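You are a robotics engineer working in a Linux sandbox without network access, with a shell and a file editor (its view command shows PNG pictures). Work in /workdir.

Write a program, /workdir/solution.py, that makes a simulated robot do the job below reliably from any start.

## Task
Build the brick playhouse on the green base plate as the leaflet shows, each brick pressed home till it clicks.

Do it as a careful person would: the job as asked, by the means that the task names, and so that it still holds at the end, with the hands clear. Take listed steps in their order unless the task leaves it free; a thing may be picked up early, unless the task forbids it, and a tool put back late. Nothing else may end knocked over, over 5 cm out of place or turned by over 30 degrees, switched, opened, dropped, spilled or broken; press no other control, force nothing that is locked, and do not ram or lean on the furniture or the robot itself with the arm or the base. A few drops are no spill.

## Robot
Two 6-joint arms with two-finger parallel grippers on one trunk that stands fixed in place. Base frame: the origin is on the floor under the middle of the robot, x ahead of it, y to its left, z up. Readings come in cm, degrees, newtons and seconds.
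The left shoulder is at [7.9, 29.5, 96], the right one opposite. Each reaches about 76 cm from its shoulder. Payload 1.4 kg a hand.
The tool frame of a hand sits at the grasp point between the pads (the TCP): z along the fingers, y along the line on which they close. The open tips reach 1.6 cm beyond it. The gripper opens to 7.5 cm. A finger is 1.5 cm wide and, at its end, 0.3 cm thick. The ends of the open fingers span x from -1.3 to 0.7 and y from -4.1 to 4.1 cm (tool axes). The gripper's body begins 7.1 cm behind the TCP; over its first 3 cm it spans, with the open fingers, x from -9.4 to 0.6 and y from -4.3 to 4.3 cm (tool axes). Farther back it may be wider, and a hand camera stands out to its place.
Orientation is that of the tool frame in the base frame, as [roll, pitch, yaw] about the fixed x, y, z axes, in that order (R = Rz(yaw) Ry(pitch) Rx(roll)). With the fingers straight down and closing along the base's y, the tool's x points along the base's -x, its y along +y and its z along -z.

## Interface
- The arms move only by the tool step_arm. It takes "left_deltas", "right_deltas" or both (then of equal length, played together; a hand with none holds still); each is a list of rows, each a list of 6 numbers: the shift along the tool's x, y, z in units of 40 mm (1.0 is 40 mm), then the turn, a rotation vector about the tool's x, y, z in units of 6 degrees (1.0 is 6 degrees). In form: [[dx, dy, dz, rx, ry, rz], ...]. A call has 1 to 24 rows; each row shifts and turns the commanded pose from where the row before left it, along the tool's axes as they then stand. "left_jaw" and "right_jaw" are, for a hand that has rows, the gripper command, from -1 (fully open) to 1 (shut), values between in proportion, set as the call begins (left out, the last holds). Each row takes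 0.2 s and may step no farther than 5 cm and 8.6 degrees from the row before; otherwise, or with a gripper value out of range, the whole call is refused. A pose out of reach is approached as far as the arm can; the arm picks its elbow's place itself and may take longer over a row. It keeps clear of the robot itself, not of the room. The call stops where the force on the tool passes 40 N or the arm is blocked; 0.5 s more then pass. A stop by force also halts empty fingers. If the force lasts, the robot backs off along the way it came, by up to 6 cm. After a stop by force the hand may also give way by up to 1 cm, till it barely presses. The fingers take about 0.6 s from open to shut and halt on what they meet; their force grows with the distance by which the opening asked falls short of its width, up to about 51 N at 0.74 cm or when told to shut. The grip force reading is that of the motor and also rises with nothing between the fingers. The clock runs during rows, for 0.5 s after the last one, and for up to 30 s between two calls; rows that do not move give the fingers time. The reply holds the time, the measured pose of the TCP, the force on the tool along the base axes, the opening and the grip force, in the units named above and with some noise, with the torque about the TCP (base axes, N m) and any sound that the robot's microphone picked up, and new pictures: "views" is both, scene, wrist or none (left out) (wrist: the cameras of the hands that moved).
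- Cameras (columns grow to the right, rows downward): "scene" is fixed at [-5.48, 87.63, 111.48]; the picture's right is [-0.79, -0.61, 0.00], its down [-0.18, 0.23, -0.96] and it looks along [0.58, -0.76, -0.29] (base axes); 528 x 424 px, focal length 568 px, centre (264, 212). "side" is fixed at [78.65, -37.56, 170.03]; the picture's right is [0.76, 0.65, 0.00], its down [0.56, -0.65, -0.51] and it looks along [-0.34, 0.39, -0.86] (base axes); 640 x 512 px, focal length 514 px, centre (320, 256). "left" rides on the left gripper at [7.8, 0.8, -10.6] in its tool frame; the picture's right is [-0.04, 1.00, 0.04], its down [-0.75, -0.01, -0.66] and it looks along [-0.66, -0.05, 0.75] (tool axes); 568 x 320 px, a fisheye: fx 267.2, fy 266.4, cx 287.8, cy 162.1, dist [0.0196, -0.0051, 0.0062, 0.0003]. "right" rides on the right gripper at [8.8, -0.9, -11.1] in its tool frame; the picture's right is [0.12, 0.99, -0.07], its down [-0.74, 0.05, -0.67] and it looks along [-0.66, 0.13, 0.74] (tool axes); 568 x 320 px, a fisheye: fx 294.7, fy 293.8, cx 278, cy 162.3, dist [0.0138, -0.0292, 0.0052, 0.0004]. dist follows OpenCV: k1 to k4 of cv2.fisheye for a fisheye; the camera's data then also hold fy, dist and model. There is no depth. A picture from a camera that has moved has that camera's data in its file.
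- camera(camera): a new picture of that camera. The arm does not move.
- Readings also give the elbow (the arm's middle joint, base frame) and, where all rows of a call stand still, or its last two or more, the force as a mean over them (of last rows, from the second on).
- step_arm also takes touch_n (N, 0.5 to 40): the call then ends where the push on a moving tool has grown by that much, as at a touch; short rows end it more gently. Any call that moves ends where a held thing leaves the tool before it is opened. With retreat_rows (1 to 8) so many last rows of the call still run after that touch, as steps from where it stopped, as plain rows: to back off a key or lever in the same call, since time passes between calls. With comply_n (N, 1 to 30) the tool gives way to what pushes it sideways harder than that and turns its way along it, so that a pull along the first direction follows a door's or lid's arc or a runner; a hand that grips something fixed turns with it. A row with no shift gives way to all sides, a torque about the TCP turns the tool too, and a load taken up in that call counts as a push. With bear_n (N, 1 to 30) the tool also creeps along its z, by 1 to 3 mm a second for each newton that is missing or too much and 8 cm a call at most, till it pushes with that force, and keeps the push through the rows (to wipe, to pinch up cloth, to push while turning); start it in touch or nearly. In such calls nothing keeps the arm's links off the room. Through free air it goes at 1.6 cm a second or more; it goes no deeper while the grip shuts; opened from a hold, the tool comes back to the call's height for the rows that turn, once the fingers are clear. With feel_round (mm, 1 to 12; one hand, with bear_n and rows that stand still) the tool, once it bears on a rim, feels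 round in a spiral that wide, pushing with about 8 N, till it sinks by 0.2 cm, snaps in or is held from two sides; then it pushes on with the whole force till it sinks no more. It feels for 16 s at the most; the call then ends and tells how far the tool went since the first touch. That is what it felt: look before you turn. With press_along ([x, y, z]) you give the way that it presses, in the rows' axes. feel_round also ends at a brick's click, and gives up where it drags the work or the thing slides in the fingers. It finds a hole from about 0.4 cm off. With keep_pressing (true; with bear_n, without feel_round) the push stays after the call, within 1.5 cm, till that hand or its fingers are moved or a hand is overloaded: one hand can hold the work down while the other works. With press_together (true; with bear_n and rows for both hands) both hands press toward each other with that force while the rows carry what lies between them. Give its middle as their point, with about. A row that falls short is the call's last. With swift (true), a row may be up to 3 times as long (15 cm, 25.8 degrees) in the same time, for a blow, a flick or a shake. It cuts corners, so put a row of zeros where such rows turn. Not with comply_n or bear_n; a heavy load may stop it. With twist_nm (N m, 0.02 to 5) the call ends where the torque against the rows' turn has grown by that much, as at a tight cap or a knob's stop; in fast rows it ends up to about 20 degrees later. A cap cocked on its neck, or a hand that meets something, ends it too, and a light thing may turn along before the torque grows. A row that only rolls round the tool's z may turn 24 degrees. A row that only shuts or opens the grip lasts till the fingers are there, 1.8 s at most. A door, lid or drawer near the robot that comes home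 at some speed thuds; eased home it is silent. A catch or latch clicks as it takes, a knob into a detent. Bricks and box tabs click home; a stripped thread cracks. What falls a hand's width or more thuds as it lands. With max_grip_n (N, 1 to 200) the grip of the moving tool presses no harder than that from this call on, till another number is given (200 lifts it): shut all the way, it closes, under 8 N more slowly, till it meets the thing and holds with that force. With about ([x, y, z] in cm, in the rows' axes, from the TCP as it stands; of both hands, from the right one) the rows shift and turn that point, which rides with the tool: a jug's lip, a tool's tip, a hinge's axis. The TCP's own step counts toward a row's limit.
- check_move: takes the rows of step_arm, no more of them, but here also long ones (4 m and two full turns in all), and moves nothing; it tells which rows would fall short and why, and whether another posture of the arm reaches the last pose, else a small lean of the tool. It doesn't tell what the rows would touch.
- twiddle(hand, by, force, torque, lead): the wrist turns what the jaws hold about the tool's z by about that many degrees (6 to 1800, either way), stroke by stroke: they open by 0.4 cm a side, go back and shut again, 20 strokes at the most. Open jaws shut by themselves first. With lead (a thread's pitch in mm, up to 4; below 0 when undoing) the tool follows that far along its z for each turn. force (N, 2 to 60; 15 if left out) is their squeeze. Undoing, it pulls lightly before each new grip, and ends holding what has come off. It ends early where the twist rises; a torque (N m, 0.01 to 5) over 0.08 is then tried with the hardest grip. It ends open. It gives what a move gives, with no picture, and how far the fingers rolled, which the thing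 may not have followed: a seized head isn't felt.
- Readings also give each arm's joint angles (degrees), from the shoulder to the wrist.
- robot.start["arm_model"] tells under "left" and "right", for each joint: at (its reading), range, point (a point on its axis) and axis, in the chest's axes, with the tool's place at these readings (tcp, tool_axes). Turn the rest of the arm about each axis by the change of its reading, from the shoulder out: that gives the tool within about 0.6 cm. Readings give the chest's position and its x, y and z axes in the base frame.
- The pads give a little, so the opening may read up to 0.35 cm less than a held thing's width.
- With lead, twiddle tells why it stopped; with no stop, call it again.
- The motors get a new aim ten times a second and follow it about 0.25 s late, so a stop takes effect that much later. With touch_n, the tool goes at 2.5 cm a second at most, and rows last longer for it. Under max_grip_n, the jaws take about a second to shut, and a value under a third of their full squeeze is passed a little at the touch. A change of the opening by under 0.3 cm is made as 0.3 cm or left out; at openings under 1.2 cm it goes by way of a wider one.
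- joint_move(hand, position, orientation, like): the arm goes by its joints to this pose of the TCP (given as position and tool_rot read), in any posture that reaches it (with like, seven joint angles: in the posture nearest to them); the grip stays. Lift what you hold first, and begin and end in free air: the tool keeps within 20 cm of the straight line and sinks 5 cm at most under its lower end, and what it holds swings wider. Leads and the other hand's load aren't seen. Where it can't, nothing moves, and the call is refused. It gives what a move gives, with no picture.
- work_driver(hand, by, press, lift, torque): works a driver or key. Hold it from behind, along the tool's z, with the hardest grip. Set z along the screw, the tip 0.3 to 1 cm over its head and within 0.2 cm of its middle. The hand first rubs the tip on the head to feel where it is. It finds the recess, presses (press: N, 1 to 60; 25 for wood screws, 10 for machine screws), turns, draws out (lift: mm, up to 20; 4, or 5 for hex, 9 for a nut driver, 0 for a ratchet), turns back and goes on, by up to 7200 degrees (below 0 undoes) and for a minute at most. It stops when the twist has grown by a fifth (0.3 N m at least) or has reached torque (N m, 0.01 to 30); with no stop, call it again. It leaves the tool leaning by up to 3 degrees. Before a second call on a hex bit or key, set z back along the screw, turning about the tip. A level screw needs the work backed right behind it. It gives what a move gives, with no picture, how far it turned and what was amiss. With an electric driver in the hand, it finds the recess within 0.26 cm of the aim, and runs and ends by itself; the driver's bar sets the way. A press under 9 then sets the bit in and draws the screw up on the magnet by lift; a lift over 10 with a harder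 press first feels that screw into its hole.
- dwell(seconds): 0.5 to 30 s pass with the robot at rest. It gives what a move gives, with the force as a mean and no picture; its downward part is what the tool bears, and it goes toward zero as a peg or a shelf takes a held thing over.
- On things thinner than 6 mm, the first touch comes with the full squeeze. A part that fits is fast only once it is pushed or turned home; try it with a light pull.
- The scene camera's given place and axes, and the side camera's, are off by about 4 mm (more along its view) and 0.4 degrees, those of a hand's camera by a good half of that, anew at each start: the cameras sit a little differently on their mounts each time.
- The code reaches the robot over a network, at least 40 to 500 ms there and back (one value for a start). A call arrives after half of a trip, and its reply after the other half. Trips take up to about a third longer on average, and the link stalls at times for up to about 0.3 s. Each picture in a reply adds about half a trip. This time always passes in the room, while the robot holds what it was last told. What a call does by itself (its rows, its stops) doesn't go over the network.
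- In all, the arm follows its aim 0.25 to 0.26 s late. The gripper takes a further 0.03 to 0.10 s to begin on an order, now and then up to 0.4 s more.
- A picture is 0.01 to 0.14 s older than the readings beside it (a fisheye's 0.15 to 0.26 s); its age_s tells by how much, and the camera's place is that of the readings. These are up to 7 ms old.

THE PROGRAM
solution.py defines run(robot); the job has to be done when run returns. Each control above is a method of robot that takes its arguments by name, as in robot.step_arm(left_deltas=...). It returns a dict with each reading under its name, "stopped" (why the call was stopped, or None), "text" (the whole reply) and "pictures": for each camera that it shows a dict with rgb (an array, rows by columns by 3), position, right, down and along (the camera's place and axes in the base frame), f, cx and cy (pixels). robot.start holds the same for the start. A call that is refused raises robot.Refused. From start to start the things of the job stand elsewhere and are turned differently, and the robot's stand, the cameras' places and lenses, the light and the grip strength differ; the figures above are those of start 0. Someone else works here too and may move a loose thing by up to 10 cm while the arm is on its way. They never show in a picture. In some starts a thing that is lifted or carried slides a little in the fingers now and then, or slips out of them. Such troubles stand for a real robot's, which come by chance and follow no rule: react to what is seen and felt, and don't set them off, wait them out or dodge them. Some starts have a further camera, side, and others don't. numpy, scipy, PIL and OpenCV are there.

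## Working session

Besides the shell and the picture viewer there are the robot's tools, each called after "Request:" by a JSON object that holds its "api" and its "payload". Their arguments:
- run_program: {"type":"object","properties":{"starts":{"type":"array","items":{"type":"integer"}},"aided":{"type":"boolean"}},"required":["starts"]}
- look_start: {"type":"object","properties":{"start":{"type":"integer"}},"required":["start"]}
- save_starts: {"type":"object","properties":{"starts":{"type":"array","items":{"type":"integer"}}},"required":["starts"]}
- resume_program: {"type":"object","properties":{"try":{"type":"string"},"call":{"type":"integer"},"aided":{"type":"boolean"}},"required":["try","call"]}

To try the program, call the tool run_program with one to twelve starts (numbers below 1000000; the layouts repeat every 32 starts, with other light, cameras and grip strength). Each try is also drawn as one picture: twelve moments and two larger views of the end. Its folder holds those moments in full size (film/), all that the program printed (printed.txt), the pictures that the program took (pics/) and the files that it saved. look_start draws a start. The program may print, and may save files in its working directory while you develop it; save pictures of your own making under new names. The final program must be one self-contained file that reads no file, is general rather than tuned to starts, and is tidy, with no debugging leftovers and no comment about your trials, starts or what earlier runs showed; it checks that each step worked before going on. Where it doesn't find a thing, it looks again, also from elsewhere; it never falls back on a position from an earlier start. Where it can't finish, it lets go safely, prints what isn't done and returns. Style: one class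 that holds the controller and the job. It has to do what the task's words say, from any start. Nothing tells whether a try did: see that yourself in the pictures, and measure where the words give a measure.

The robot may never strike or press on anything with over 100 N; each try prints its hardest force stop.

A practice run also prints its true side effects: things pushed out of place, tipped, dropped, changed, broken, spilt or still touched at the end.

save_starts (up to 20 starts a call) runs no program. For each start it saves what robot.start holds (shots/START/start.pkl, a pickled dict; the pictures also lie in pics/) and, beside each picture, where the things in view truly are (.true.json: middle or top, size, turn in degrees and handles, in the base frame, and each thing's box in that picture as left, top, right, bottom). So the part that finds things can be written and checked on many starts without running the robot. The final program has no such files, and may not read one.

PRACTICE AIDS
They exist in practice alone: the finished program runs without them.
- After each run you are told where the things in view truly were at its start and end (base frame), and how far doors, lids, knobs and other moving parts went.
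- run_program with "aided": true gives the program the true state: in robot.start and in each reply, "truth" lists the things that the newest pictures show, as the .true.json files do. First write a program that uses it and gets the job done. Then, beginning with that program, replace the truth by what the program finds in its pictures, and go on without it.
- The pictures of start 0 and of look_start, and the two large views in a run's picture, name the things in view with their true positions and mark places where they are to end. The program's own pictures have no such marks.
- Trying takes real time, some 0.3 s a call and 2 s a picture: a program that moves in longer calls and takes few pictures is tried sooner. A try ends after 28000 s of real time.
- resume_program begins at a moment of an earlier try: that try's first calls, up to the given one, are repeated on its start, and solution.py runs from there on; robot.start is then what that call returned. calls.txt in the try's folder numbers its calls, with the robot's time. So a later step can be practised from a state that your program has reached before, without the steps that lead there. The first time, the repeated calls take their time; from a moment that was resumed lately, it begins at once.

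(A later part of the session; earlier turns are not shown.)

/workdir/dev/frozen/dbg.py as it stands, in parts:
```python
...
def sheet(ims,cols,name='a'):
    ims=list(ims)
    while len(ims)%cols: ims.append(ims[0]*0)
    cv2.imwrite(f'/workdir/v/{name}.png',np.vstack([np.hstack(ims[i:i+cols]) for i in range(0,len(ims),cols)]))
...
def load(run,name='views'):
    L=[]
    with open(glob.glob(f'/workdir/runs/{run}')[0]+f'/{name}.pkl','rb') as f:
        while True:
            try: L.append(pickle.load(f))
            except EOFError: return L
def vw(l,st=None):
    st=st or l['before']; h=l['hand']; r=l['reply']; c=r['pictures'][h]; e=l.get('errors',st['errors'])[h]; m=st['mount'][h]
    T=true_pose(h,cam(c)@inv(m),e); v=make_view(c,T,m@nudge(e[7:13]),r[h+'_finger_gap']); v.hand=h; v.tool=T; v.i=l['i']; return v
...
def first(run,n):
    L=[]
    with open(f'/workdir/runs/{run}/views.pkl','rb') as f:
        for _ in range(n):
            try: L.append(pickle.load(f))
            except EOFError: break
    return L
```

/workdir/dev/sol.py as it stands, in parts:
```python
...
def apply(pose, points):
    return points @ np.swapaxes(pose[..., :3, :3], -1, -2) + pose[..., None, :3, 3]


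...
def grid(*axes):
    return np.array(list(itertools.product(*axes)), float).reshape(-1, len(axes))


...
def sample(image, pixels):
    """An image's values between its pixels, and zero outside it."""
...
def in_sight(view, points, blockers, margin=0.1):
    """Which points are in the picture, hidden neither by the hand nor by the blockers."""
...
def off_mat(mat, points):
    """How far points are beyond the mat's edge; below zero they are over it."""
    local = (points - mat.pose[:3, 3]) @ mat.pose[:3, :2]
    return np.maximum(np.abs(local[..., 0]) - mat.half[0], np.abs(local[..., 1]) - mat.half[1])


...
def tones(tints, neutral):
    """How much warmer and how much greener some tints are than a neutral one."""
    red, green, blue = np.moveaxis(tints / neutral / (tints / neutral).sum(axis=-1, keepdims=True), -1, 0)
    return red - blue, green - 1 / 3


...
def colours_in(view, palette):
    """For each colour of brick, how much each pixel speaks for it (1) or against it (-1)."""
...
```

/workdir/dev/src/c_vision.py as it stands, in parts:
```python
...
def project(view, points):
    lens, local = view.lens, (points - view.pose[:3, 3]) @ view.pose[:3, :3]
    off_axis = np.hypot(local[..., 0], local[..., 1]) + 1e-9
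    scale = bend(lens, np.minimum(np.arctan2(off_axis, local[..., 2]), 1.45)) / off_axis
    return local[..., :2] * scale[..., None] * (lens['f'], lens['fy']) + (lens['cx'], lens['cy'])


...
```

```bash
cd /workdir; cat dev/src/f_plan.py dev/src/g_grips.py
```

```text
# ---------------------------------------------------------------- keeping clear

TRUNK = solid(grid((-20, 17), (-44, 44), (78.5, 86))), solid(grid((-20, 9), (-35, 35), (80, 100)))


def off_trunk(points):
    return np.minimum(*(outside(body, points) for body in TRUNK))


def room_clearance(mat, points):
    """How far points are from the mat, the table, the leaflet and the robot's trunk."""
    height = points[..., 2] - mat.pose[2, 3]
    ground = np.minimum(height + MAT_THICKNESS, np.maximum(height, off_mat(mat, points)))
    return np.minimum(ground, np.minimum(off_leaflet(mat, points), off_trunk(points)))


def part_clearance(parts, points, limit=3.0):
    """How far points are from the nearest of the parts, up to a limit."""
    flat = points.reshape(-1, 3)
    least = np.full(len(flat), limit)
    low = np.flatnonzero(flat[:, 2] < max([middle_of(p)[2] + p.kind.hull.radius + limit for p in parts], default=0))
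    for part in parts:
        near = low[norm(flat[low] - middle_of(part)) < part.kind.hull.radius + limit]
        least[near] = np.minimum(least[near], outside(part.kind.hull, apply(inv(part.pose), flat[near])))
    return least.reshape(points.shape[:-1])


def joint_path(hand, poses):
    """Poses along the way through the given ones, with each joint turning evenly between them."""
    joints = np.clip(joints_for(hand, np.array(poses)), JOINT_LOW - 3, JOINT_HIGH + 3)
    path = [joints[:1]]
    for a, b in zip(joints, joints[1:]):
        count = int((np.abs(b - a) / (4, 5, 5, 7, 7, 7)).max()) + 1
        path.append(np.linspace(a, b, count + 1)[1:] if norm(b - a) > 0.01 else joints[:0])
    return tool_pose(hand, np.vstack(path + [joints[-1:]]))


def ahead_of_trunk(poses, gap):
    """The poses, each moved ahead or up by as little as keeps the hand clear of the robot's trunk."""
    steps = shift(np.array([size * way for size in np.arange(0, 2, 0.2) for way in (X, Z)]))
    poses, points = poses.copy(), hand_points(round(gap), 2)
    for index in np.flatnonzero(off_trunk(apply(poses, points)).min(axis=1) < 0.1):
        moved = steps @ poses[index]
        poses[index] = moved[np.minimum(off_trunk(apply(moved, points)).min(axis=1), 0.25).argmax()]
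    return poses


def raised(hand, pose, height, inwards):
    """The pose at no less than a height, drawn towards the shoulder till it is in reach."""
    back = unit((SHOULDER[hand] - pose[:3, 3]) * (1, 1, 0))
    poses = shift(np.outer(inwards + np.arange(0, 24.0), back) + max(height - pose[2, 3], 0) * Z) @ pose
    return poses[np.argmax(np.minimum(slack(hand, poses), 0))]


def routes(hand, start, goal):
    """Ways from start to goal: the direct one, and others that go up, across and down."""
    yield joint_path(hand, [start, goal])
    low, high = sorted((start[2, 3], goal[2, 3]))
    for height, inwards in itertools.product((low + 4, high, high + 3, high + 7, high + 12, high + 18), (0, 8, -8)):
        out, back = ([end, raised(hand, end, min(height, end[2, 3] + 5), min(inwards / 3, 0)),
                      raised(hand, end, height, inwards)] for end in (start, goal))
        yield joint_path(hand, out + back[::-1])


def rows_through(poses, stride):
    """The rows of step_arm that lead from the first pose through the others."""
    rows, pose = [], poses[0]
    for goal in poses[1:]:
        step = step_of(inv(pose) @ goal)
        count = int(max(norm(step[:3]) / stride, norm(step[3:]) / 8.3)) + 1
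        stages = pose @ nudge(np.outer(np.arange(count + 1) / count, step))
        rows += (step_of(inv(stages[:-1]) @ stages[1:]) / (4, 4, 4, 6, 6, 6)).tolist()
        pose = goal
    return rows


# ---------------------------------------------------------------- grips

NEVER, DEAD_END, SLIDE, REGRIP = 1000.0, 100.0, 7.0, 3.0     # what plans cost, on the scale of hand_costs
PINCH = 3 * PITCH + 2 * STUD_RADIUS                          # the width of a line of four studs
FINGER_RIM = np.array([(x, 0, z) for z, *ends, _ in FINGER_CUTS[[0, 3]] for x in ends])
HAND_CORNERS = np.vstack([FINGER_RIM, grid((-10.3, 0.6), (-5.5, 5.5), [-5.3]), PALM, WRIST[-8:]])


def tool_axes(closing, pointing):
    pose = np.eye(4)
    pose[:3, :3] = np.transpose([np.cross(closing, pointing), closing, pointing])
    return pose


def pinches_of(kind):
    """Tool poses, in the frame of a part that is too long for the fingers, that pinch a line of four of its studs."""
    poses = []
    for closing, pitch, stud in itertools.product((X, Y, -X, -Y), range(-30, 31, 10), kind.studs):
        middle, length = stud - STUD_HEIGHT * Z + np.abs(closing) * PITCH / 2, abs(kind.size @ closing)
        if length > FULL_GAP and round(abs(middle @ closing) / PITCH) in (0, round(length / PITCH / 2) - 3):
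            pose = tool_axes(closing, -Z) @ turn(Y, pitch) @ up(-TIP)
            lowest = apply(pose, FINGER_RIM)[:, 2].min()
            poses.append(shift(middle - lowest * Z + max(pitch / 40, -0.3) * np.cross(Z, closing)) @ pose)
    return np.array(poses)


def grips_of(kind):
    """The ways to hold a part: tool poses in its frame, the widths held, and what speaks against each."""
    found = [(pose, PINCH, 6) for pose in pinches_of(kind)]
    for closing in (X, Y, Z):
        on_studs, by_lip = closing[2] == 1, closing[0] == 1 and kind.shape == 'slope'
        size = kind.size * (1, 1, FLAT / BRICK if by_lip else 1)
        width = size @ closing + on_studs * STUD_HEIGHT
        if width > 6 or on_studs and size[2] == FLAT:
            continue
        middle = kind.studs[len(kind.studs) // 2] * (1, 1, 0.5) if on_studs else size * Z / 2
        for angle, flip in itertools.product(np.arange(0, 360, 11.25), (1, -1)):
            pointing = turn(closing, angle)[:3, :3] @ np.roll(closing, 1)
            pose = tool_axes(flip * closing, pointing) @ up(-TIP)
            deep = (np.abs(pointing) - 0.001 * size).argmax()
            down = np.eye(3)[deep] * np.sign(pointing[deep])
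            aside = np.cross(down, closing)
            spare = 0.06 if on_studs else 0.17 if size[deep] < 1 else 0.42 * size[deep]
            depth = min(size[deep] / 2 - spare - (apply(pose, FINGER_RIM[:2]) @ down).max(), 0.7)
            depth *= np.abs(pointing[deep]) > 0.72 or size[deep] < 1
            depth -= (middle - size * Z / 2) @ down
            end = np.abs(aside) @ size / 2 - 0.9
            others = np.unique((kind.studs - middle) @ aside) if on_studs else (end, -end)
            variants = [(0, 0, 0)] + [(0, -0.35, 1.5)] * bool(0.4 < spare < 1)
            variants += [(along, 0, 1.5) for along in others if abs(along) > 0.5]
            found += [(shift(middle + along * aside + (depth + deeper) * down) @ pose, width,
                       cost + 3 * (on_studs or by_lip) + 1.5 * closing[1] * (kind is WINDOW))
                      for along, deeper, cost in variants]
    poses, widths, costs = map(np.array, zip(*found))
    return Record(poses=poses, widths=widths, costs=costs)


GRIPS = {kind.name: grips_of(kind) for kind in KINDS}


def fit_to_press(kind, grips):
    """Which grips hold a part near its middle, from above, with the fingertips short of its underside."""
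    rim, any_way = apply(grips, FINGER_RIM), kind is not SLOPE and kind.size[0] < FULL_GAP
    return ((rim[..., 2].min(axis=-1) > -0.03) & (norm(rim[..., :2, :2].mean(axis=-2)) < 0.55 + 0.1 * kind.body.radius)
            & (lean(grips) > 144) & (any_way | (np.abs(grips[..., 1, 1]) > 0.9)))


def set_down(kind, rests, grips):
    """For each rest and grip: how the part is tipped as it is let go, to keep the hand off the ground, and the cost.

    It is tipped only so far that it still falls onto its rest.
    """
    angles = np.array([0, 11.5, -11.5, 56, -56])
    tipped, further = (rests[:, None, None] @ turn(grips[:, None, :3, 1], angles + more * np.sign(angles)) for more in (0, 7))
    heights = np.array([apply(poses, kind.body.corners)[..., 2] for poses in (tipped, further)])
    falls_back = np.diff(heights.mean(axis=-1) - heights.min(axis=-1), axis=0)[0] >= 0
    tipped = up(-heights[0].min(axis=-1)) @ tipped
    clear = apply(tipped @ grips[:, None], HAND_CORNERS)[..., 2].min(axis=-1) > 0.05
    costs = np.where(clear & falls_back, (angles / 11) ** 2, NEVER)
    rest, grip = np.indices(costs.shape[:2])
    return inv(rests[:, None]) @ tipped[rest, grip, costs.argmin(axis=-1)], costs.min(axis=-1)


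def hand_costs(hand, errors, mat, poses):
    """What speaks against each tool pose: a slant, a joint near its end, the leaflet close by."""
    slant = 180 - lean(poses)
    costs = np.full(slant.shape, NEVER)
    usable = (slant < 58) & (norm(poses[..., :3, 3] - 24 * poses[..., :3, 2] - SHOULDER[hand]) < 60)
    if usable.any():
        readings = reading_for(hand, poses[usable], errors, 1)
        spare = slack(hand, readings)
        room = np.minimum(off_leaflet(mat, apply(poses[usable], HAND_CORNERS)) - 0.3,
                          off_trunk(apply(readings, HAND_CORNERS))).min(axis=1)
        costs[usable] = ((slant[usable] / 28) ** 2 + np.maximum(1 - spare / 18, 0) ** 2 + np.exp(-room)
                         + NEVER * ((spare < 0) | (room < 0.1)))
    return np.minimum(costs, NEVER)


def flat_view(poses, allowed=0.35):
    """What speaks against tool poses that have the hand's camera low over the ground."""
    return 12 * np.maximum(-poses[..., 2, 0] - allowed, 0)


def ground_under(mat, part):
    """The mat, moved up or down so that the part, as it was seen, rests on it or on the table."""
    lowest = apply(part.pose, part.kind.hull.corners)[:, 2].min() - mat.pose[2, 3]
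    on_table = off_mat(mat, middle_of(part)) > (-1 if askew(part) else 0.5)
    return Record(pose=up(min(lowest + on_table * MAT_THICKNESS, 1)) @ mat.pose, half=mat.half)


def askew(part):
    return np.abs(part.pose[2, :3]).max() < np.cos(np.radians(5))


def elbow_room(ground, parts, poses, widths):
    """How far the hand, a little open, keeps from the parts at each pose; below zero if it meets anything."""
    room = np.empty(len(poses))
    for width in set(widths):
        points = apply(poses[widths == width], hand_points(round(width + 0.6, 1)))
        above = room_clearance(ground, points)
        above = np.minimum(above[:, :16].min(axis=1) * 10 + 1, above[:, 16:].min(axis=1) * 3)
        room[widths == width] = np.minimum(part_clearance(parts, points).min(axis=1), above)
    return room


def tightness(room):
    return np.where(room < 0, NEVER, 4 * np.exp(-np.abs(room) / 0.35))


def opening(width, more=1.6):
    """The gap of fingers that are open round something; in a pinch they have to fit between the studs."""
    return min(width + (0.36 if width == PINCH else more), FULL_GAP)


def way_out(pose):
    """The way up that slides the fingers along what lies between them."""
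    return unit(Z - pose[2, 1] * pose[:3, 1])
```

```bash
cd /workdir/dev; cat > t1.py <<'E'
from dbg import *
for v in load('033_start282','views'):
    if v['i']>=85 and v['i']<100:
        T=v['reply'].get('truth',[]); h=v['hand']
        print(v['i'],v['call'],h[0],np.round(v['reply'][h+'_position']),np.round(v['reply']['pictures'][h]['position']),[(np.round(t['centre'],1).tolist(),t['yaw']) for t in T if 'one-by-six' in t['name'] and t['centre'][0]<25],[(p['kind'],p['pose'][:3,3].round(1),round(p['score'],2)) for p in v['before']['loose'] if 'yellow' in p['kind']])
E
python t1.py | sed 's/array//g; s/np.float64//g; s/yellow //g; s/ brick//g'| tr -s ' '; ./pv 033_start282:86,87,88,89 z=1 after
```

```text
85 255 r [37. -1. 84.] [37. -9. 95.] [([20.5, -13.2, 74.9], -102.0)] [('1x6', ([ 20.2, -13.4, 74.5]), (0.74)), ('2x3', ([26.1, 33.6, 74.4]), (0.84)), ('2x3', ([ 17.8, -24. , 78.8]), (0.5))]
86 257 r [ 21. -14. 81.] [ 15. -13. 93.] [([20.5, -13.2, 74.9], -102.0)] [('1x6', ([ 20.2, -13.4, 74.5]), (0.74)), ('2x3', ([26.1, 33.6, 74.4]), (0.84)), ('2x3', ([ 17.8, -24. , 78.8]), (0.5))]
87 261 r [ 21. -14. 90.] [ 26. -19. 101.] [([20.5, -13.2, 74.9], -102.0)] [('2x3', ([ 17.8, -24. , 78.8]), (0.5)), ('2x3', ([26.1, 33.6, 74.4]), (0.84)), ('1x6', ([ 18.9, -14.2, 77.1]), (0.59))]
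88 263 r [ 22. -24. 85.] [ 21. -30. 97.] [([20.5, -13.2, 74.9], -102.0)] [('2x3', ([ 17.8, -24. , 78.8]), (0.5)), ('2x3', ([26.1, 33.6, 74.4]), (0.84)), ('1x6', ([ 19.6, -13.6, 75.2]), (0.55))]
89 265 r [ 49. -44. 88.] [ 48. -52. 98.] [([20.5, -13.2, 74.9], -102.0)] [('1x6', ([ 19.6, -13.6, 75.2]), (0.55)), ('2x3', ([26.1, 33.6, 74.4]), (0.84))]
90 269 r [ 14. -51. 88.] [ 22. -48. 98.] [([20.5, -13.2, 74.9], -102.0)] [('1x6', ([ 19.6, -13.6, 75.2]), (0.55)), ('2x3', ([26.1, 33.6, 74.4]), (0.84))]
91 273 l [53. 27. 86.] [43. 31. 95.] [([20.5, -13.2, 74.9], -102.0)] [('1x6', ([ 19.6, -13.6, 75.2]), (0.55)), ('2x3', ([26.1, 33.6, 74.4]), (0.84))]
92 275 l [24. 57. 86.] [20. 53. 99.] [([20.5, -13.2, 74.9], -102.0)] [('2x3', ([26.1, 33.6, 74.4]), (0.84)), ('1x6', ([ 19.6, -13.6, 75.2]), (0.55))]
93 278 r [ 32. -52. 88.] [ 26. -55. 99.] [([20.5, -13.2, 74.9], -102.0)] [('2x3', ([26.1, 33.6, 74.4]), (0.84)), ('1x6', ([ 19.6, -13.6, 75.2]), (0.55))]
94 281 l [56. 53. 86.] [49. 60. 97.] [([20.5, -13.2, 74.9], -102.0)] [('1x6', ([ 19.6, -13.6, 75.2]), (0.55)), ('2x3', ([26.1, 33.6, 74.4]), (0.84))]
95 283 l [23. 31. 86.] [ 18. 29. 100.] [([20.5, -13.2, 74.9], -102.0)] [('2x3', ([26.1, 33.6, 74.4]), (0.84)), ('1x6', ([ 19.6, -13.6, 75.2]), (0.55))]
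96 286 r [ 13. -45. 91.] [ 8. -52. 101.] [([20.5, -13.2, 74.9], -102.0)] [('2x3', ([25.7, 33.9, 74.5]), (0.82)), ('1x6', ([ 19.6, -13.6, 75.2]), (0.55))]
97 289 r [ 49. -53. 88.] [ 51. -44. 98.] [([20.5, -13.2, 74.9], -102.0)] [('1x6', ([ 19.6, -13.6, 75.2]), (0.55)), ('2x3', ([25.7, 33.9, 74.5]), (0.82))]
98 292 l [52. 25. 86.] [43. 30. 95.] [([20.5, -13.2, 74.9], -102.0)] [('1x6', ([ 19.6, -13.6, 75.2]), (0.55)), ('2x3', ([25.7, 33.9, 74.5]), (0.82))]
99 295 r [ 48. -40. 88.] [ 39. -38. 97.] [([20.5, -13.2, 74.9], -102.0)] [('2x3', ([25.7, 33.9, 74.5]), (0.82)), ('1x6', ([ 19.6, -13.6, 75.2]), (0.55))]
```

View /workdir/v/a.png

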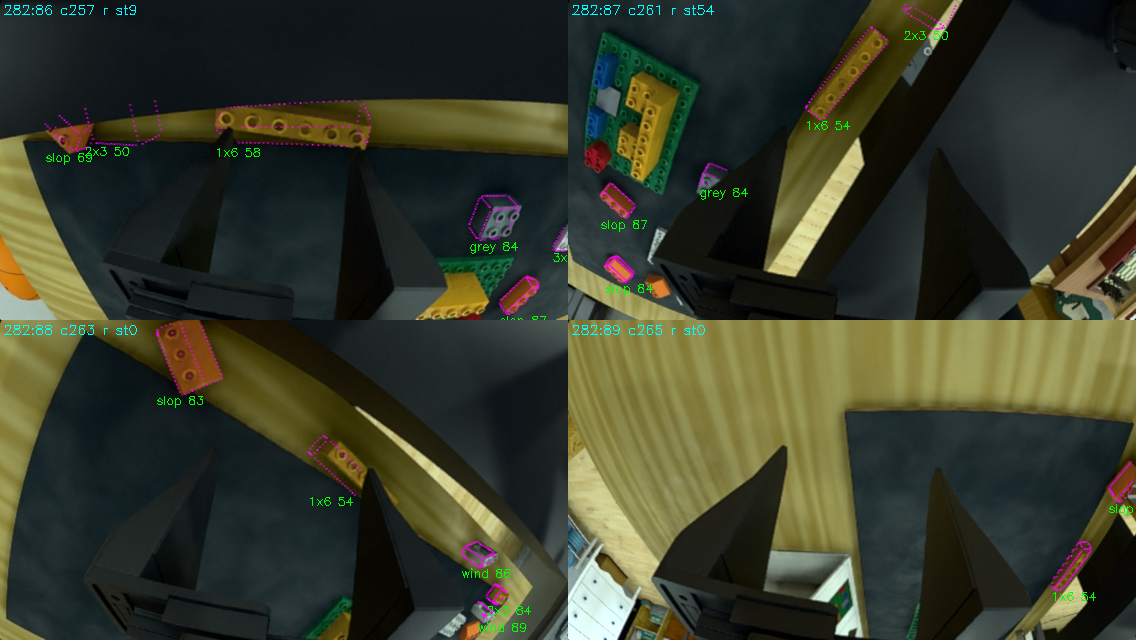

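```bash
cd /workdir; cat dev/src/e_bricks.py; grep -n "^def " dev/src/c_vision.py dev/src/d_find.py
```

```text
# ---------------------------------------------------------------- finding loose bricks

def tones(tints, neutral):
    """How much warmer and how much greener some tints are than a neutral one."""
    red, green, blue = np.moveaxis(tints / neutral / (tints / neutral).sum(axis=-1, keepdims=True), -1, 0)
    return red - blue, green - 1 / 3


def palette_of(views, mat):
    """How the mat, the table and the yellow bricks look to one camera."""
    places = apply(mat.pose, grid(np.arange(-mat.half[0] - 5, mat.half[0], 0.6),
                                  np.arange(-mat.half[1] - 8, mat.half[1] + 8, 0.6), [0]))
    beyond = off_mat(mat, places)
    on, off = (np.vstack([sample(np.dstack([view.tint, view.light]), project(view, own))[in_sight(view, own, [])]
                          for view in views]) for own in (places[beyond < -1.5], places[beyond > 2]))
    *tint, light = np.median(on, axis=0)
    warmth, green = tones(on[:, :3], tint)
    # The hues of yellow, orange and red shift together; they keep their distances.
    hues, choices = (green / np.maximum(warmth, 0.1))[warmth > 0.38], np.linspace(-0.07, 0.2, 55)
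    support = sum(np.sqrt(np.exp(-((hues - choices[:, None] + less) / 0.03) ** 2).sum(axis=1)) for less in (0, 0.15, 0.39))
    return Record(tint=tint, light=light, wood=np.median(tones(off[:, :3], tint)[0]), yellow=choices[support.argmax()])


def colours_in(view, palette):
    """For each colour of brick, how much each pixel speaks for it (1) or against it (-1)."""
    (warmth, green), light = tones(view.tint, palette.tint), np.log(view.light / palette.light)
    warm, redder = (warmth - max(0.37, palette.wood + 0.1)) / 0.05, palette.yellow * warmth - green
    signs = {'yellow': [warm, (0.04 - redder) / 0.015],
             'orange': [warm, (redder - 0.025) / 0.015, (0.15 - redder) / 0.02],
             'red': [(warmth - 0.25) / 0.05, (redder - 0.12) / 0.03],
             'blue': [(-0.14 - warmth) / 0.05, (0.07 - green) / 0.03],
             'grey': [(min(0.15, 0.035 + palette.wood / 2) - warmth) / 0.02, (warmth + 0.06) / 0.02,
                      (0.03 - np.abs(green)) / 0.01, (light - 0.27) / 0.1]}
    colours = {colour: np.clip(np.min(terms, axis=0), -1, 1).astype(np.float32) for colour, terms in signs.items()}
    unclaimed = np.max(list(colours.values()), axis=0) <= 0
    for colour, evidence in colours.items():
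        evidence[ndimage.binary_fill_holes(evidence > 0) & (unclaimed if colour == 'grey' else evidence <= 0)] = 0.5
    return colours


def detail_at(view, points):
    """How well things at these points show: in pixels to the cm, and less where seen at a slant."""
    return pixels_per_cm(view, points) * np.clip(1.25 * unit(view.pose[:3, 3] - points)[..., 2], 0, 1)


def supports(mat, house, eye, point, radius):
    """What a part of that radius, seen in line with a point, may lie on: surfaces, and if they are surely level."""
    floor = shift(*point[:2], mat.pose[2, 3])
    beyond = float(off_mat(mat, point))
    found = [floor] * (beyond < 1) + [up(-MAT_THICKNESS) @ floor] * (beyond > 0)
    level = not -1 < beyond < radius + 0.5
    if not level:
        downhill = unit(off_mat(mat, point + 0.1 * np.eye(3)) - beyond)
        found += [up(-0.4) @ floor @ turn(np.cross(Z, downhill), angle) for angle in (14, 28)]
    for part in house[::-1]:
        top = middle_of(part)[2] + part.kind.size[2] / 2 + STUD_HEIGHT
        over = eye + (point - eye) * (top + 0.7 - eye[2]) / (point[2] - eye[2])
        beside = float(outside(part.kind.body, apply(inv(part.pose), over[None] - (0.8 + STUD_HEIGHT) * Z))[0])
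        if beside < radius:
            return found * (beside > 0) + [up(top - floor[2, 3]) @ floor, up(FLAT + STUD_HEIGHT) @ floor], False
    return found, level


def judge(view, part, result, evidence):
    """How well a fitted part explains the picture: about 0.8 where it is right."""
    inside = silhouette(view, part).view(np.uint8)
    width = 2 * int(0.2 * pixels_per_cm(view, middle_of(part))) + 7
    around = cv2.dilate(inside, np.ones((width, width))) > cv2.dilate(inside, np.ones((5, 5)))
    own = evidence[inside > 0]
    filled, spilt = (own > 0).sum() / ((own != 0).sum() + 1), (evidence[around] > 0).sum() / (around.sum() + 1)
    studs = (result.studs.sum() + 0.3) / (len(result.studs) + 0.5)
    share = 0.4 if len(part.kind.studs) else 1
    edges = (result.outline.sum() + share * result.inner.sum()) / (len(result.outline) + share * len(result.inner) + 1)
    return 0.6 * edges + 0.22 * filled - 0.3 * spilt + 0.25 * studs


def fitted(view, kind, pose, axes, spread, evidence, blockers, rounds=2):
    """A part fitted from a pose that is in doubt by spread along and about the axes, with its score."""
    starts, found = [(pose, evidence, 0.45)], []
    if not len(kind.studs):
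        # The sides of a tile may look like the mat, which makes its top pass for the whole of it.
        to_eye = unit(view.pose[:3, 3] - pose[:3, 3])
        starts += [(shift(step * to_eye * (1, 1, 0)) @ pose, None, 0.2) for step in (0, 0.3, 0.6)]
    for start, cue, reach in starts:
        part, moved = Record(kind=kind, pose=start), np.zeros(6)
        for window in (reach, 0.2)[:rounds]:
            result = fit(view, [part], shift(middle_of(part) - axes[:3, 3]) @ axes, spread, blockers, window, cue)
            if result is None:
                break
            part.pose, moved = result.motion @ part.pose, moved + result.step
        else:
            part.score = judge(view, part, result, evidence) - 0.004 * norm(moved[2:5] / spread[2:5]) ** 2
            found.append(part)
    return max(found, key=lambda part: part.score, default=None)


def share_seen(view, part, blockers):
    """How much of a part is in sight; studs that it lies on do not count as hiding it."""
    return in_sight(view, apply(up(STUD_HEIGHT) @ part.pose, part.kind.edges[:, 0]), blockers, 0).mean()


def refine(view, kind, pose, level, evidence, blockers, rounds=1):
    """The loose part of a kind that fits the picture near a pose, or None."""
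    spread = (0.7, 0.7, 0.25, 0.8, 0.8, 12) if level else (0.7, 0.7, 0.4, 10, 10, 12)
    part = fitted(view, kind, pose, np.eye(4), spread, evidence, blockers, rounds if level else 2)
    if part and part.score > 0.55 and kind.size[0] > FULL_GAP:
        slipped = [fitted(view, kind, part.pose @ shift(way * PITCH * X), np.eye(4), spread, evidence, blockers, 1)
                   for way in (1, -1)]
        part = max([part] + [other for other in slipped if other and other.score > part.score + 0.02],
                   key=lambda part: part.score)
    if part:
        part.level, part.score = level, part.score - 0.04 * round(lean(part.pose) / 100)
        part.seen = share_seen(view, part, blockers)
        part.detail = detail_at(view, middle_of(part)) * part.seen ** 2
    return part


def between_pads(kind, pose):
    """A part's pose in the tool frame once the pads have turned it square to themselves and centred it."""
    closing = pose[1, :3]
    face = np.eye(3)[np.abs(closing).argmax()] * closing
    if kind.shape == 'round' and not face[2]:
        face = closing * (1, 1, 0)
    axis, middle = np.cross(pose[:3, :3] @ unit(face), Y), apply(pose, kind.hull.middle[None])[0]
    return shift(middle * (1, 0, 1)) @ turn(unit(axis), np.degrees(np.arcsin(norm(axis)))) @ shift(-middle) @ pose


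def evidence_for(view, palette, kind, others):
    """Which pixels speak for a kind's colour and which against it, leaving out other parts of that colour."""
    evidence = colours_in(view, palette)[kind.colour] * view.open
    for part in others:
        if part.kind.colour == kind.colour:
            evidence[silhouette(view, part) & (evidence > 0)] = 0
    return evidence


def fit_held(view, held, palette, house):
    """The held part as a picture shows it: where it was, unless another place between the pads is clearly better."""
    view = Record(**{**vars(view), 'open': past_hand(view, held.width + 0.7)})
    evidence = evidence_for(view, palette, held.kind, house[1:])
    wobble = 1.5 if held.kind is WINDOW and held.width < 2 else 0.05     # a fingertip may sink into the opening
    spin = 8 if held.kind is ROUND else wobble

    def fit_from(pose, doubt, handicap):
        part = fitted(view, held.kind, view.tool @ pose, view.tool, (doubt, 0.2, doubt, wobble, 12 * doubt ** 1.5, spin),
                      evidence, house[1:], 1 + (doubt > 0.2)) or Record(score=0, pose=view.tool @ pose)
        step, ray = (part.pose - view.tool @ held.pose)[:3, 3], unit((part.pose - view.pose)[:3, 3])
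        if held.doubt < 0.1 and abs(step @ ray) > 0.2 + 2 * norm(np.cross(step, ray)):
            handicap += 0.1                              # a leap along the line of sight is rather a slip of the fit
        return Record(score=part.score - handicap, pose=inv(view.tool) @ part.pose)

    found = [fit_from(held.pose, held.doubt, 0), fit_from(held.pose, 0.5, 0.025)]
    if max(part.score for part in found) < held.score - 0.05:
        found += [fit_from(shift(x, 0, z + 1) @ turn(Y, pitch) @ up(-1) @ held.pose, 0.5, 0.11)
                  for x, z, pitch in grid((-0.7, 0, 0.7), (-0.3, 0.4), (-16, 0, 16))]
    return max(found, key=lambda part: part.score)


def identify(view, pixel, evidence, kinds, mat, house, blockers):
    """The part that best explains a patch of colour round a pixel, or None."""
    point, found = on_level(view, pixel, mat.pose[2, 3] + 0.7), []
    for downs in (slice(0, 1), slice(1, None)):
        guesses = []
        for kind in kinds:
            (surfaces, level), own = supports(mat, house, view.pose[:3, 3], point, kind.body.radius), []
            for surface, down in itertools.product(surfaces, kind.downs[downs]):
                if abs(down[2]) == 1 or lean(surface) < 1:
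                    yaws = np.arange(0, 360 / (kind.symmetry if abs(down[2]) == 1 else 1), 36 / kind.body.radius)
                    poses = surface @ turn(Z, yaws) @ resting(kind, down)
                    middle = apply(poses[0], kind.body.middle[None])[0]
                    poses = shift(on_level(view, pixel, middle[2]) - middle) @ poses
                    poses, gains = slide_onto(view, evidence[kind.colour], kind, poses, 0.85 * kind.body.radius)
                    other = np.argmax(poses[:, :3, :3].reshape(-1, 9) @ poses[0, :3, :3].ravel() < 2.7)
                    own += [Record(gain=gains[n], kind=kind, pose=poses[n], level=level) for n in {0, other}]
            guesses += sorted(own, key=lambda guess: -guess.gain)[:4]
        for guess in guesses:
            if guess.gain > max(0.55 * max(guess.gain for guess in guesses), 1.2):
                found.append(refine(view, guess.kind, guess.pose, guess.level, evidence[guess.kind.colour], blockers))
        found = [part for part in found if part]
        if any(part.score > 0.78 for part in found):
            break
    for part in sorted(found, key=lambda part: -part.score)[:3 * all(part.score < 0.72 for part in found)]:
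        found += filter(None, [refine(view, part.kind, part.pose, False, evidence[part.kind.colour], blockers)])
    return max(found, key=lambda part: part.score, default=None)


def find_bricks(view, palette, mat, house, carried, known, kinds):
    """The loose parts as they are after this picture: the known ones checked, and new ones added."""
    colours, kept, unsure = colours_in(view, palette), [], []
    places = on_level(view, np.moveaxis(np.indices(view.light.shape)[::-1], 0, -1), mat.pose[2, 3] + 0.7)
    scales, ahead = pixels_per_cm(view, places), (places - mat.pose[:3, 3]) @ mat.pose[:3, 0]
    wanted = (off_mat(mat, places) < 16) & (np.abs(ahead) < mat.half[0] + 6) & (detail_at(view, places) > 6.5)
    wanted &= off_leaflet(mat, places) > 1
    free = view.open & (off_leaflet(mat, places) > -0.5)

    def claim(part):
        free[cv2.dilate(silhouette(view, part).view(np.uint8), np.ones((3, 3))) > 0] = False

    def admit(part, least):
        if part and part.score > least:
            claim(part)
            rivals = [other for other in kept if part_clearance([other], middle_of(part)) < 0.3]
            apart = part_clearance(fixed[1:], middle_of(part)) > 0.2 and off_leaflet(mat, middle_of(part)) > 0.7
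            if apart and part.seen > 0.5 and all(part.score > rival.score for rival in rivals):
                kept[:] = [other for other in kept if not any(other is rival for rival in rivals)] + [part]

    fixed = house + carried
    for part in fixed[1:]:
        claim(part)
    for old in sorted(known, key=lambda part: -pixels_per_cm(view, middle_of(part))):
        seen = share_seen(view, old, fixed + kept)
        detail = detail_at(view, middle_of(old)) * seen ** 2
        if seen > 0.6 and detail > min(0.8 * old.detail, 10):
            new = refine(view, old.kind, old.pose, old.level, colours[old.kind.colour] * free, fixed + kept, 2)
            if not new or new.score < (0.76 if detail < 1.4 * old.detail else 0.86):
                unsure.append(new)
                continue
            old = new
        kept.append(old)
        claim(old)
    for colour in sorted({kind.colour for kind in kinds}, reverse=True):
        tried = np.zeros_like(free)
        for _ in range(8):
            mask = cv2.morphologyEx(((colours[colour] > 0) & free).view(np.uint8), cv2.MORPH_CLOSE, np.ones((3, 3)))
            depth = cv2.distanceTransform(mask, cv2.DIST_L2, 3) / scales * (wanted & ~tried)
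            _, deepest, _, pixel = cv2.minMaxLoc(depth)
            if deepest < 0.5:
                break
            family = ('yellow', 'orange') if colour in ('yellow', 'orange') else (colour,)
            part = identify(view, pixel, {name: colours[name] * free for name in family},
                            [kind for kind in kinds if kind.colour in family], mat, house, fixed + kept)
            tried |= norm(places - places[pixel[::-1]]) < 2.5
            admit(part, 0.5)
    for part in unsure:
        admit(part, 0.62)
    return kept
dev/src/c_vision.py:5:def make_view(lens, tool, mount, gap):
dev/src/c_vision.py:16:def past_hand(view, gap):
dev/src/c_vision.py:27:def bend(lens, angle):
dev/src/c_vision.py:31:def project(view, points):
dev/src/c_vision.py:38:def rays(view, pixels):
dev/src/c_vision.py:45:def on_level(view, pixels, height):
dev/src/c_vision.py:51:def pixels_per_cm(view, points):
dev/src/c_vision.py:55:def sample(image, pixels):
dev/src/c_vision.py:64:def fill(mask, pixels):
dev/src/c_vision.py:69:def paint(view, shapes):
dev/src/c_vision.py:77:def silhouette(view, part):
dev/src/c_vision.py:81:def in_sight(view, points, blockers, margin=0.1):
dev/src/c_vision.py:96:def visible_features(view, part, blockers):
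dev/src/c_vision.py:115:def peak_shift(before, at, after):
dev/src/c_vision.py:120:def find_edges(view, points, along, outline, evidence, reach):
dev/src/c_vision.py:147:def stud_pattern():
dev/src/c_vision.py:157:def find_studs(view, studs, axes, reach):
dev/src/c_vision.py:175:def fit(view, parts, frame, spread, blockers, reach, evidence=None):
dev/src/d_find.py:5:def green_in(view):
dev/src/d_find.py:9:def dark_in(view):
dev/src/d_find.py:13:def slide_onto(view, evidence, kind, poses, reach):
dev/src/d_find.py:34:def standing(pose, seats):
dev/src/d_find.py:39:def fit_house(view, poses, seats, blockers, reaches):
dev/src/d_find.py:51:def fit_plate(view, pose, expected, seats, spread, blockers, reach):
dev/src/d_find.py:75:def search_plate(view, expected, seats, spread, blockers):
dev/src/d_find.py:97:def mat_in(views, plate):
dev/src/d_find.py:114:def off_mat(mat, points):
dev/src/d_find.py:120:def off_leaflet(mat, points):
```

```bash
cd /workdir/dev; sed -n '1,15p;120,215p' src/c_vision.py; cat > t1.py <<'E'
from dbg import *
L=first('033_start282',89); ims=[]
for i in (86,87,88):
    l=L[i]; v=vw(l); pal=l['before']['palette'][v.hand]; print(vars(pal))
    t=[t for t in l['reply']['truth'] if 'one-by-six' in t['name'] and t['centre'][0]<25][0]
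    w,g=tones(v.tint,pal.tint); C=colours_in(v,pal); u=project(v,np.array(t['centre'])).astype(int)
    x0,y0=max(u[0]-100,0),max(u[1]-70,0); cut=lambda a:a[y0:y0+140,x0:x0+200]
    for a in (v.lens['rgb'][...,::-1],cv2.applyColorMap(np.clip((w-.2)/.6*255,0,255).astype('u1'),cv2.COLORMAP_JET),cv2.applyColorMap(np.clip((g/np.maximum(w,.1)+.1)/.5*255,0,255).astype('u1'),cv2.COLORMAP_JET),np.dstack([(C['yellow']*127+128).astype('u1')]*3)): ims.append(cv2.resize(cut(a),None,fx=1.4,fy=1.4))
sheet(ims,4)
E
python t1.py
```

```text
# ---------------------------------------------------------------- pictures

def make_view(lens, tool, mount, gap):
    """A picture of a hand's camera, which sits at mount in the tool frame."""
    rgb = lens['rgb'].astype(np.float32)
    smooth = cv2.GaussianBlur(rgb, (0, 0), 0.9) + 12
    light = smooth.sum(axis=2)
    view = Record(lens=lens, tool=tool, pose=tool @ mount, rgb=cv2.GaussianBlur(rgb, (0, 0), 0.6),
                  shade=np.log(rgb.sum(axis=2) + 30), light=light, tint=smooth / light[..., None])
    view.open = past_hand(view, gap)
    return view


def find_edges(view, points, along, outline, evidence, reach):
    """Across each edge point, the best change of colour: its direction, distance in pixels and strength.

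    On an outline, a change is preferred that has the part's colour on its inner side only.
    """
    pixels = project(view, points)
    tangent = unit(project(view, points + 0.05 * along) - pixels)
    outward = tangent[:, ::-1] * (1, -1)
    steps = np.arange(-np.ceil(2 * reach) - 4, np.ceil(2 * reach) + 5) / 2
    lines = pixels[:, None] + steps[:, None] * outward[:, None]
    colours = sum(sample(view.rgb, lines[:, 2:-2] + aside * tangent[:, None]) for aside in (-1, 0, 1)) / 3
    change = norm(colours[:, 2:] - colours[:, :-2])
    before, at, after = change[:, :-2], change[:, 1:-1], change[:, 2:]
    strength = at / (at + 2 + 0.035 * norm(colours[:, 2:-2])) * ((at >= before) & (at >= after))
    liking = strength ** 3 * np.exp(-0.5 * (steps[4:-4] / reach) ** 2)
    if evidence is not None:
        own = sample(evidence, lines)
        ending = (own[:, :-8] - own[:, 8:]) / 2
        liking *= np.where(outline[:, None], 3 ** ending, 3 ** -np.abs(ending))
    best = np.arange(len(at)), liking.argmax(axis=1)
    distance = steps[4:-4][best[1]] + peak_shift(before[best], at[best], after[best]) / 2
    return outward, distance, strength[best]


STUD_CELL = 0.08


def stud_pattern():
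    """A hollow stud from above: a light ring round a dark hole."""
    radius = np.hypot(*np.mgrid[-6:7, -6:7]) * STUD_CELL
    light, dark = np.exp(-((radius - 0.37) / 0.07) ** 2), 1 / (1 + np.exp((radius - 0.25) / 0.03))
    return (light / light.sum() - dark / dark.sum()).astype(np.float32)


STUD_PATTERN = stud_pattern()


def find_studs(view, studs, axes, reach):
    """Within reach of each stud top, the best match: its offset in pixels and its strength."""
    if not len(studs):
        return np.zeros((0, 2)), np.zeros(0)
    cells = int(np.ceil(reach / STUD_CELL))
    offsets = np.moveaxis(np.mgrid[-cells - 7:cells + 8, -cells - 7:cells + 8], 0, -1) * STUD_CELL
    patches = sample(view.shade, project(view, studs[:, None, None] + offsets @ axes))
    match = cv2.filter2D(np.vstack(patches), -1, STUD_PATTERN).reshape(patches.shape)
    index = np.arange(len(studs))
    u, v = np.add(np.divmod(match[:, 7:-7, 7:-7].reshape(len(studs), -1).argmax(axis=1), 2 * cells + 1), 7)
    at = match[index, u, v]
    before = np.stack([match[index, u - 1, v], match[index, u, v - 1]], axis=1)
    after = np.stack([match[index, u + 1, v], match[index, u, v + 1]], axis=1)
    found = studs + (offsets[u, v] + STUD_CELL * peak_shift(before, at[:, None], after)) @ axes
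    strength = np.maximum(at, 0) * (at >= np.maximum(before, after).max(axis=1))
    return project(view, found) - project(view, studs), strength / (strength + 0.07)


def fit(view, parts, frame, spread, blockers, reach, evidence=None):
    """Moves parts as one body till their edges and studs lie on those of the picture.

    spread tells how far the six numbers of that motion, in frame, are in doubt. Gives the motion
    and how well outlines, inner edges and studs agree afterwards, or None if too little is in sight.
    """
    features = [visible_features(view, part, [p for p in (*parts, *blockers) if p is not part])
                for part in parts]
    points, along, outline, studs = (np.concatenate(column) for column in zip(*features))
    if len(points) + len(studs) < 10:
        return None
    model, count = np.vstack([points, studs]), len(points)
    scale, step = np.median(pixels_per_cm(view, model)), np.zeros(6)
    prior = np.diag(1 / np.square(spread))
    for window in np.geomspace(max(reach * scale, 2.5), 1.5, 4 + int(2 * reach)):
        motions = frame @ nudge(step + 0.01 * np.eye(7, 6)) @ inv(frame)
        moved = apply(motions, model)
        pixels = project(view, moved)
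        slopes = np.moveaxis(pixels[:6] - pixels[6], 0, -1) / 0.01
        normal, distance, edge_strength = find_edges(view, moved[6, :count], along @ motions[6, :3, :3].T,
                                                     outline, evidence, window)
        offset, stud_strength = find_studs(view, moved[6, count:], (motions[6] @ parts[0].pose)[:3, :2].T,
                                           np.clip(window / scale, 0.15, 0.55))
        trust = np.where(outline, 1, 0.5 if window < 2 else 0.15) * edge_strength ** 2
        trust = np.concatenate([trust, np.repeat(stud_strength ** 2, 2) * (4 if window / scale < 0.6 else 0)])
        matrix = np.vstack([np.einsum('ni,nij->nj', normal, slopes[:count]), slopes[count:].reshape(-1, 6)])
        wanted = np.concatenate([distance, offset.ravel()]) + matrix @ step
        for tolerance in (window, window / 2, window / 4, window / 4):
            weighted = matrix.T * trust / (1 + ((wanted - matrix @ step) / tolerance) ** 2) / 0.5 ** 2
            step = np.linalg.solve(weighted @ matrix + prior, weighted @ wanted)
    misses = wanted - matrix @ step
    edges = edge_strength * np.exp(-0.5 * (misses[:count] / 0.7) ** 2)
    return Record(motion=frame @ nudge(step) @ inv(frame), step=step, outline=edges[outline], inner=edges[~outline],
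                  studs=stud_strength * np.exp(-0.5 * (norm(misses[count:].reshape(-1, 2)) / max(0.9, scale / 16)) ** 2))
{'tint': [np.float32(0.27267262), np.float32(0.35722002), np.float32(0.36423054)], 'light': np.float32(151.29356), 'wood': np.float32(0.26989946), 'yellow': np.float64(0.024999999999999994)}
{'tint': [np.float32(0.27267262), np.float32(0.35722002), np.float32(0.36423054)], 'light': np.float32(151.29356), 'wood': np.float32(0.26989946), 'yellow': np.float64(0.024999999999999994)}
{'tint': [np.float32(0.27267262), np.float32(0.35722002), np.float32(0.36423054)], 'light': np.float32(151.29356), 'wood': np.float32(0.26989946), 'yellow': np.float64(0.024999999999999994)}
```

View /workdir/v/a.png

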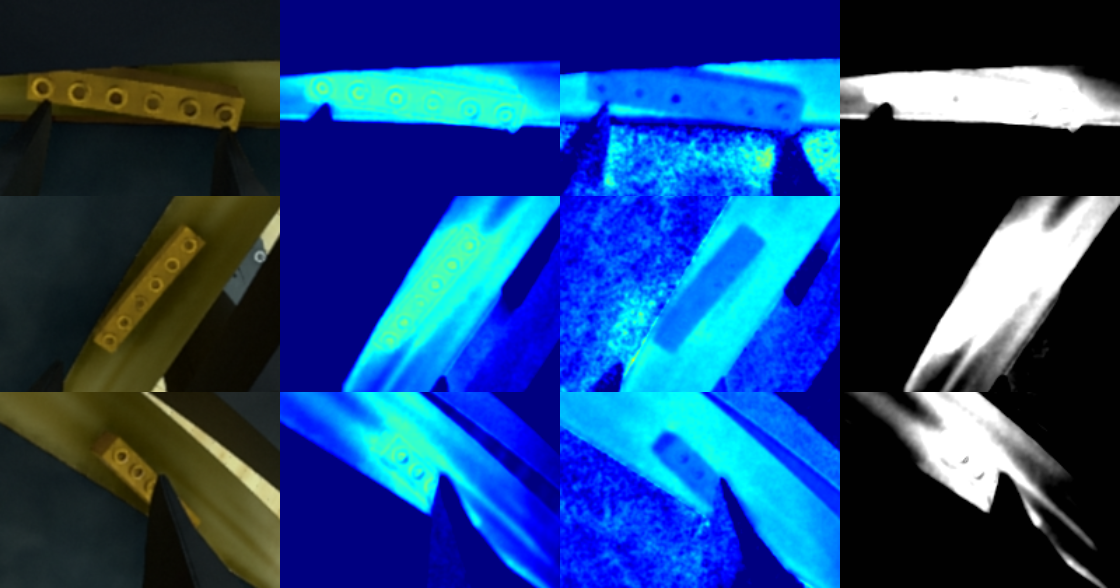

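```bash
cd /workdir/dev; cat > twood.py <<'E'
from dbg import *
for d in sorted(glob.glob('/workdir/runs/03[013]*')):
    run=d.split('/')[-1]; L=first(run,22); st=[l['before'] for l in L if l['before']['palette']]
    if not st: continue
    st=st[0]; mat=st['mat']; hand='right'; pal=st['palette'][hand]
    views=[vw(dict(l,errors=st['errors'])) for l in L if l['hand']==hand and not l['before']['palette']]
    places = apply(mat.pose, grid(np.arange(-mat.half[0] - 5, mat.half[0], 0.6), np.arange(-mat.half[1] - 8, mat.half[1] + 8, 0.6), [0]))
    beyond = off_mat(mat, places)
    on, off = (np.vstack([sample(np.dstack([view.tint, view.light]), project(view, own))[in_sight(view, own, [])] for view in views]) for own in (places[beyond < -1.5], places[beyond > 2]))
    w,g=tones(off[:,:3],pal.tint); k=w>np.median(w); h=g[k]/w[k]-pal.yellow
    w2,g2=tones(on[:,:3],pal.tint); h2=g2/np.maximum(w2,.1)-pal.yellow; k=(w2>.38)&(h2>-.07)
    print(run[-3:],'yel %.2f'%pal.yellow,'w',np.percentile(w2[k],(20,50)),'h',np.percentile(h2[k],(5,95)),'| wood w',np.percentile(w,(50,90,96)),'h',np.percentile(h,(20,50,80)))
E
python twood.py | sed 's/0\././g' | tr -s ' '
```

```text
192 yel .03 w [.41 .44] h [-.01 .01] | wood w [.19 .23 .34] h [.04 .04 .05]
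195 yel .10 w [.44 .47] h [-.03 . ] | wood w [.23 .44 .49] h [-.1 -.08 -.03]
197 yel .11 w [.45 .5 ] h [-.03 .01] | wood w [.23 .28 .3 ] h [-.01 . .01]
200 yel .11 w [.46 .51] h [-.02 .01] | wood w [.22 .26 .49] h [-.05 -.04 -.03]
201 yel .05 w [.47 .52] h [-.02 .01] | wood w [.23 .26 .28] h [.06 .07 .08]
202 yel .04 w [.47 .53] h [-.02 .01] | wood w [.18 .22 .33] h [.02 .04 .05]
206 yel .01 w [.5 .57] h [-.02 .03] | wood w [.21 .26 .47] h [-.11 -.1 -.09]
207 yel .02 w [.43 .47] h [-.02 .02] | wood w [.2 .24 .26] h [.08 .09 .09]
211 yel .06 w [.41 .44] h [-.02 .01] | wood w [.17 .2 .24] h [-.2 -.2 -.15]
216 yel .03 w [.46 .52] h [-.02 .01] | wood w [.26 .41 .52] h [-.11 -.1 -.06]
217 yel .07 w [.46 .51] h [-.03 .01] | wood w [.21 .27 .3 ] h [-.07 -.06 -.04]
222 yel .14 w [.46 .5 ] h [-.02 .01] | wood w [.27 .42 .56] h [-.11 -.07 -.06]
227 yel .11 w [.42 .45] h [-.03 . ] | wood w [.18 .28 .46] h [-.21 -.2 -.14]
228 yel .12 w [.47 .5 ] h [-.03 .01] | wood w [.2 .25 .37] h [-.21 -.2 -.19]
231 yel .05 w [.46 .52] h [-.02 .02] | wood w [.2 .24 .24] h [-.06 -.05 -.05]
237 yel .07 w [.44 .47] h [-.03 -. ] | wood w [.27 .3 .32] h [-.13 -.12 -.12]
239 yel .08 w [.44 .49] h [-.04 -. ] | wood w [.22 .25 .27] h [-.08 -.08 -.07]
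248 yel .09 w [.45 .5 ] h [-.03 . ] | wood w [.26 .36 .48] h [-.12 -.1 -.08]
249 yel .05 w [.45 .5 ] h [-.02 .01] | wood w [.21 .26 .28] h [-.15 -.14 -.13]
250 yel .02 w [.45 .5 ] h [-.02 .01] | wood w [.22 .29 .41] h [-.11 -.1 -.08]
259 yel .01 w [.48 .54] h [-.02 .01] | wood w [.21 .33 .56] h [-.13 -.12 -.06]
271 yel .12 w [.44 .49] h [-.03 .01] | wood w [.25 .29 .31] h [-.18 -.17 -.16]
280 yel .11 w [.45 .5 ] h [-.02 .01] | wood w [.19 .4 .51] h [-.17 -.15 -.08]
281 yel .05 w [.44 .48] h [-.03 .01] | wood w [.25 .31 .34] h [-.07 -.06 -.04]
257 yel .08 w [.46 .49] h [-.02 . ] | wood w [.19 .22 .29] h [-.16 -.15 -.15]
258 yel .03 w [.44 .49] h [-.01 .02] | wood w [.18 .21 .38] h [-.11 -.11 -.1 ]
262 yel .07 w [.45 .52] h [-.03 .01] | wood w [.21 .26 .48] h [-.13 -.12 -.11]
263 yel .05 w [.47 .54] h [-.03 .01] | wood w [.29 .32 .33] h [-.14 -.14 -.13]
267 yel .05 w [.42 .45] h [-.01 .02] | wood w [.25 .37 .47] h [-.01 .01 .02]
268 yel .07 w [.49 .54] h [-.03 . ] | wood w [.27 .31 .35] h [-.03 -.02 -.01]
272 yel .12 w [.47 .52] h [-.02 .01] | wood w [.27 .31 .33] h [-.1 -.09 -.09]
273 yel .07 w [.46 .53] h [-.03 .01] | wood w [.19 .22 .53] h [-.18 -.17 -.16]
274 yel .08 w [.4 .42] h [-.03 .01] | wood w [.18 .21 .37] h [-.16 -.16 -.15]
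276 yel .08 w [.45 .49] h [-.02 .01] | wood w [.27 .32 .34] h [-.02 -.02 -.01]
282 yel .02 w [.43 .47] h [-.02 .01] | wood w [.27 .36 .44] h [.01 .02 .04]
291 yel .11 w [.41 .43] h [-.02 . ] | wood w [.25 .39 .45] h [-.03 -.02 -. ]
```

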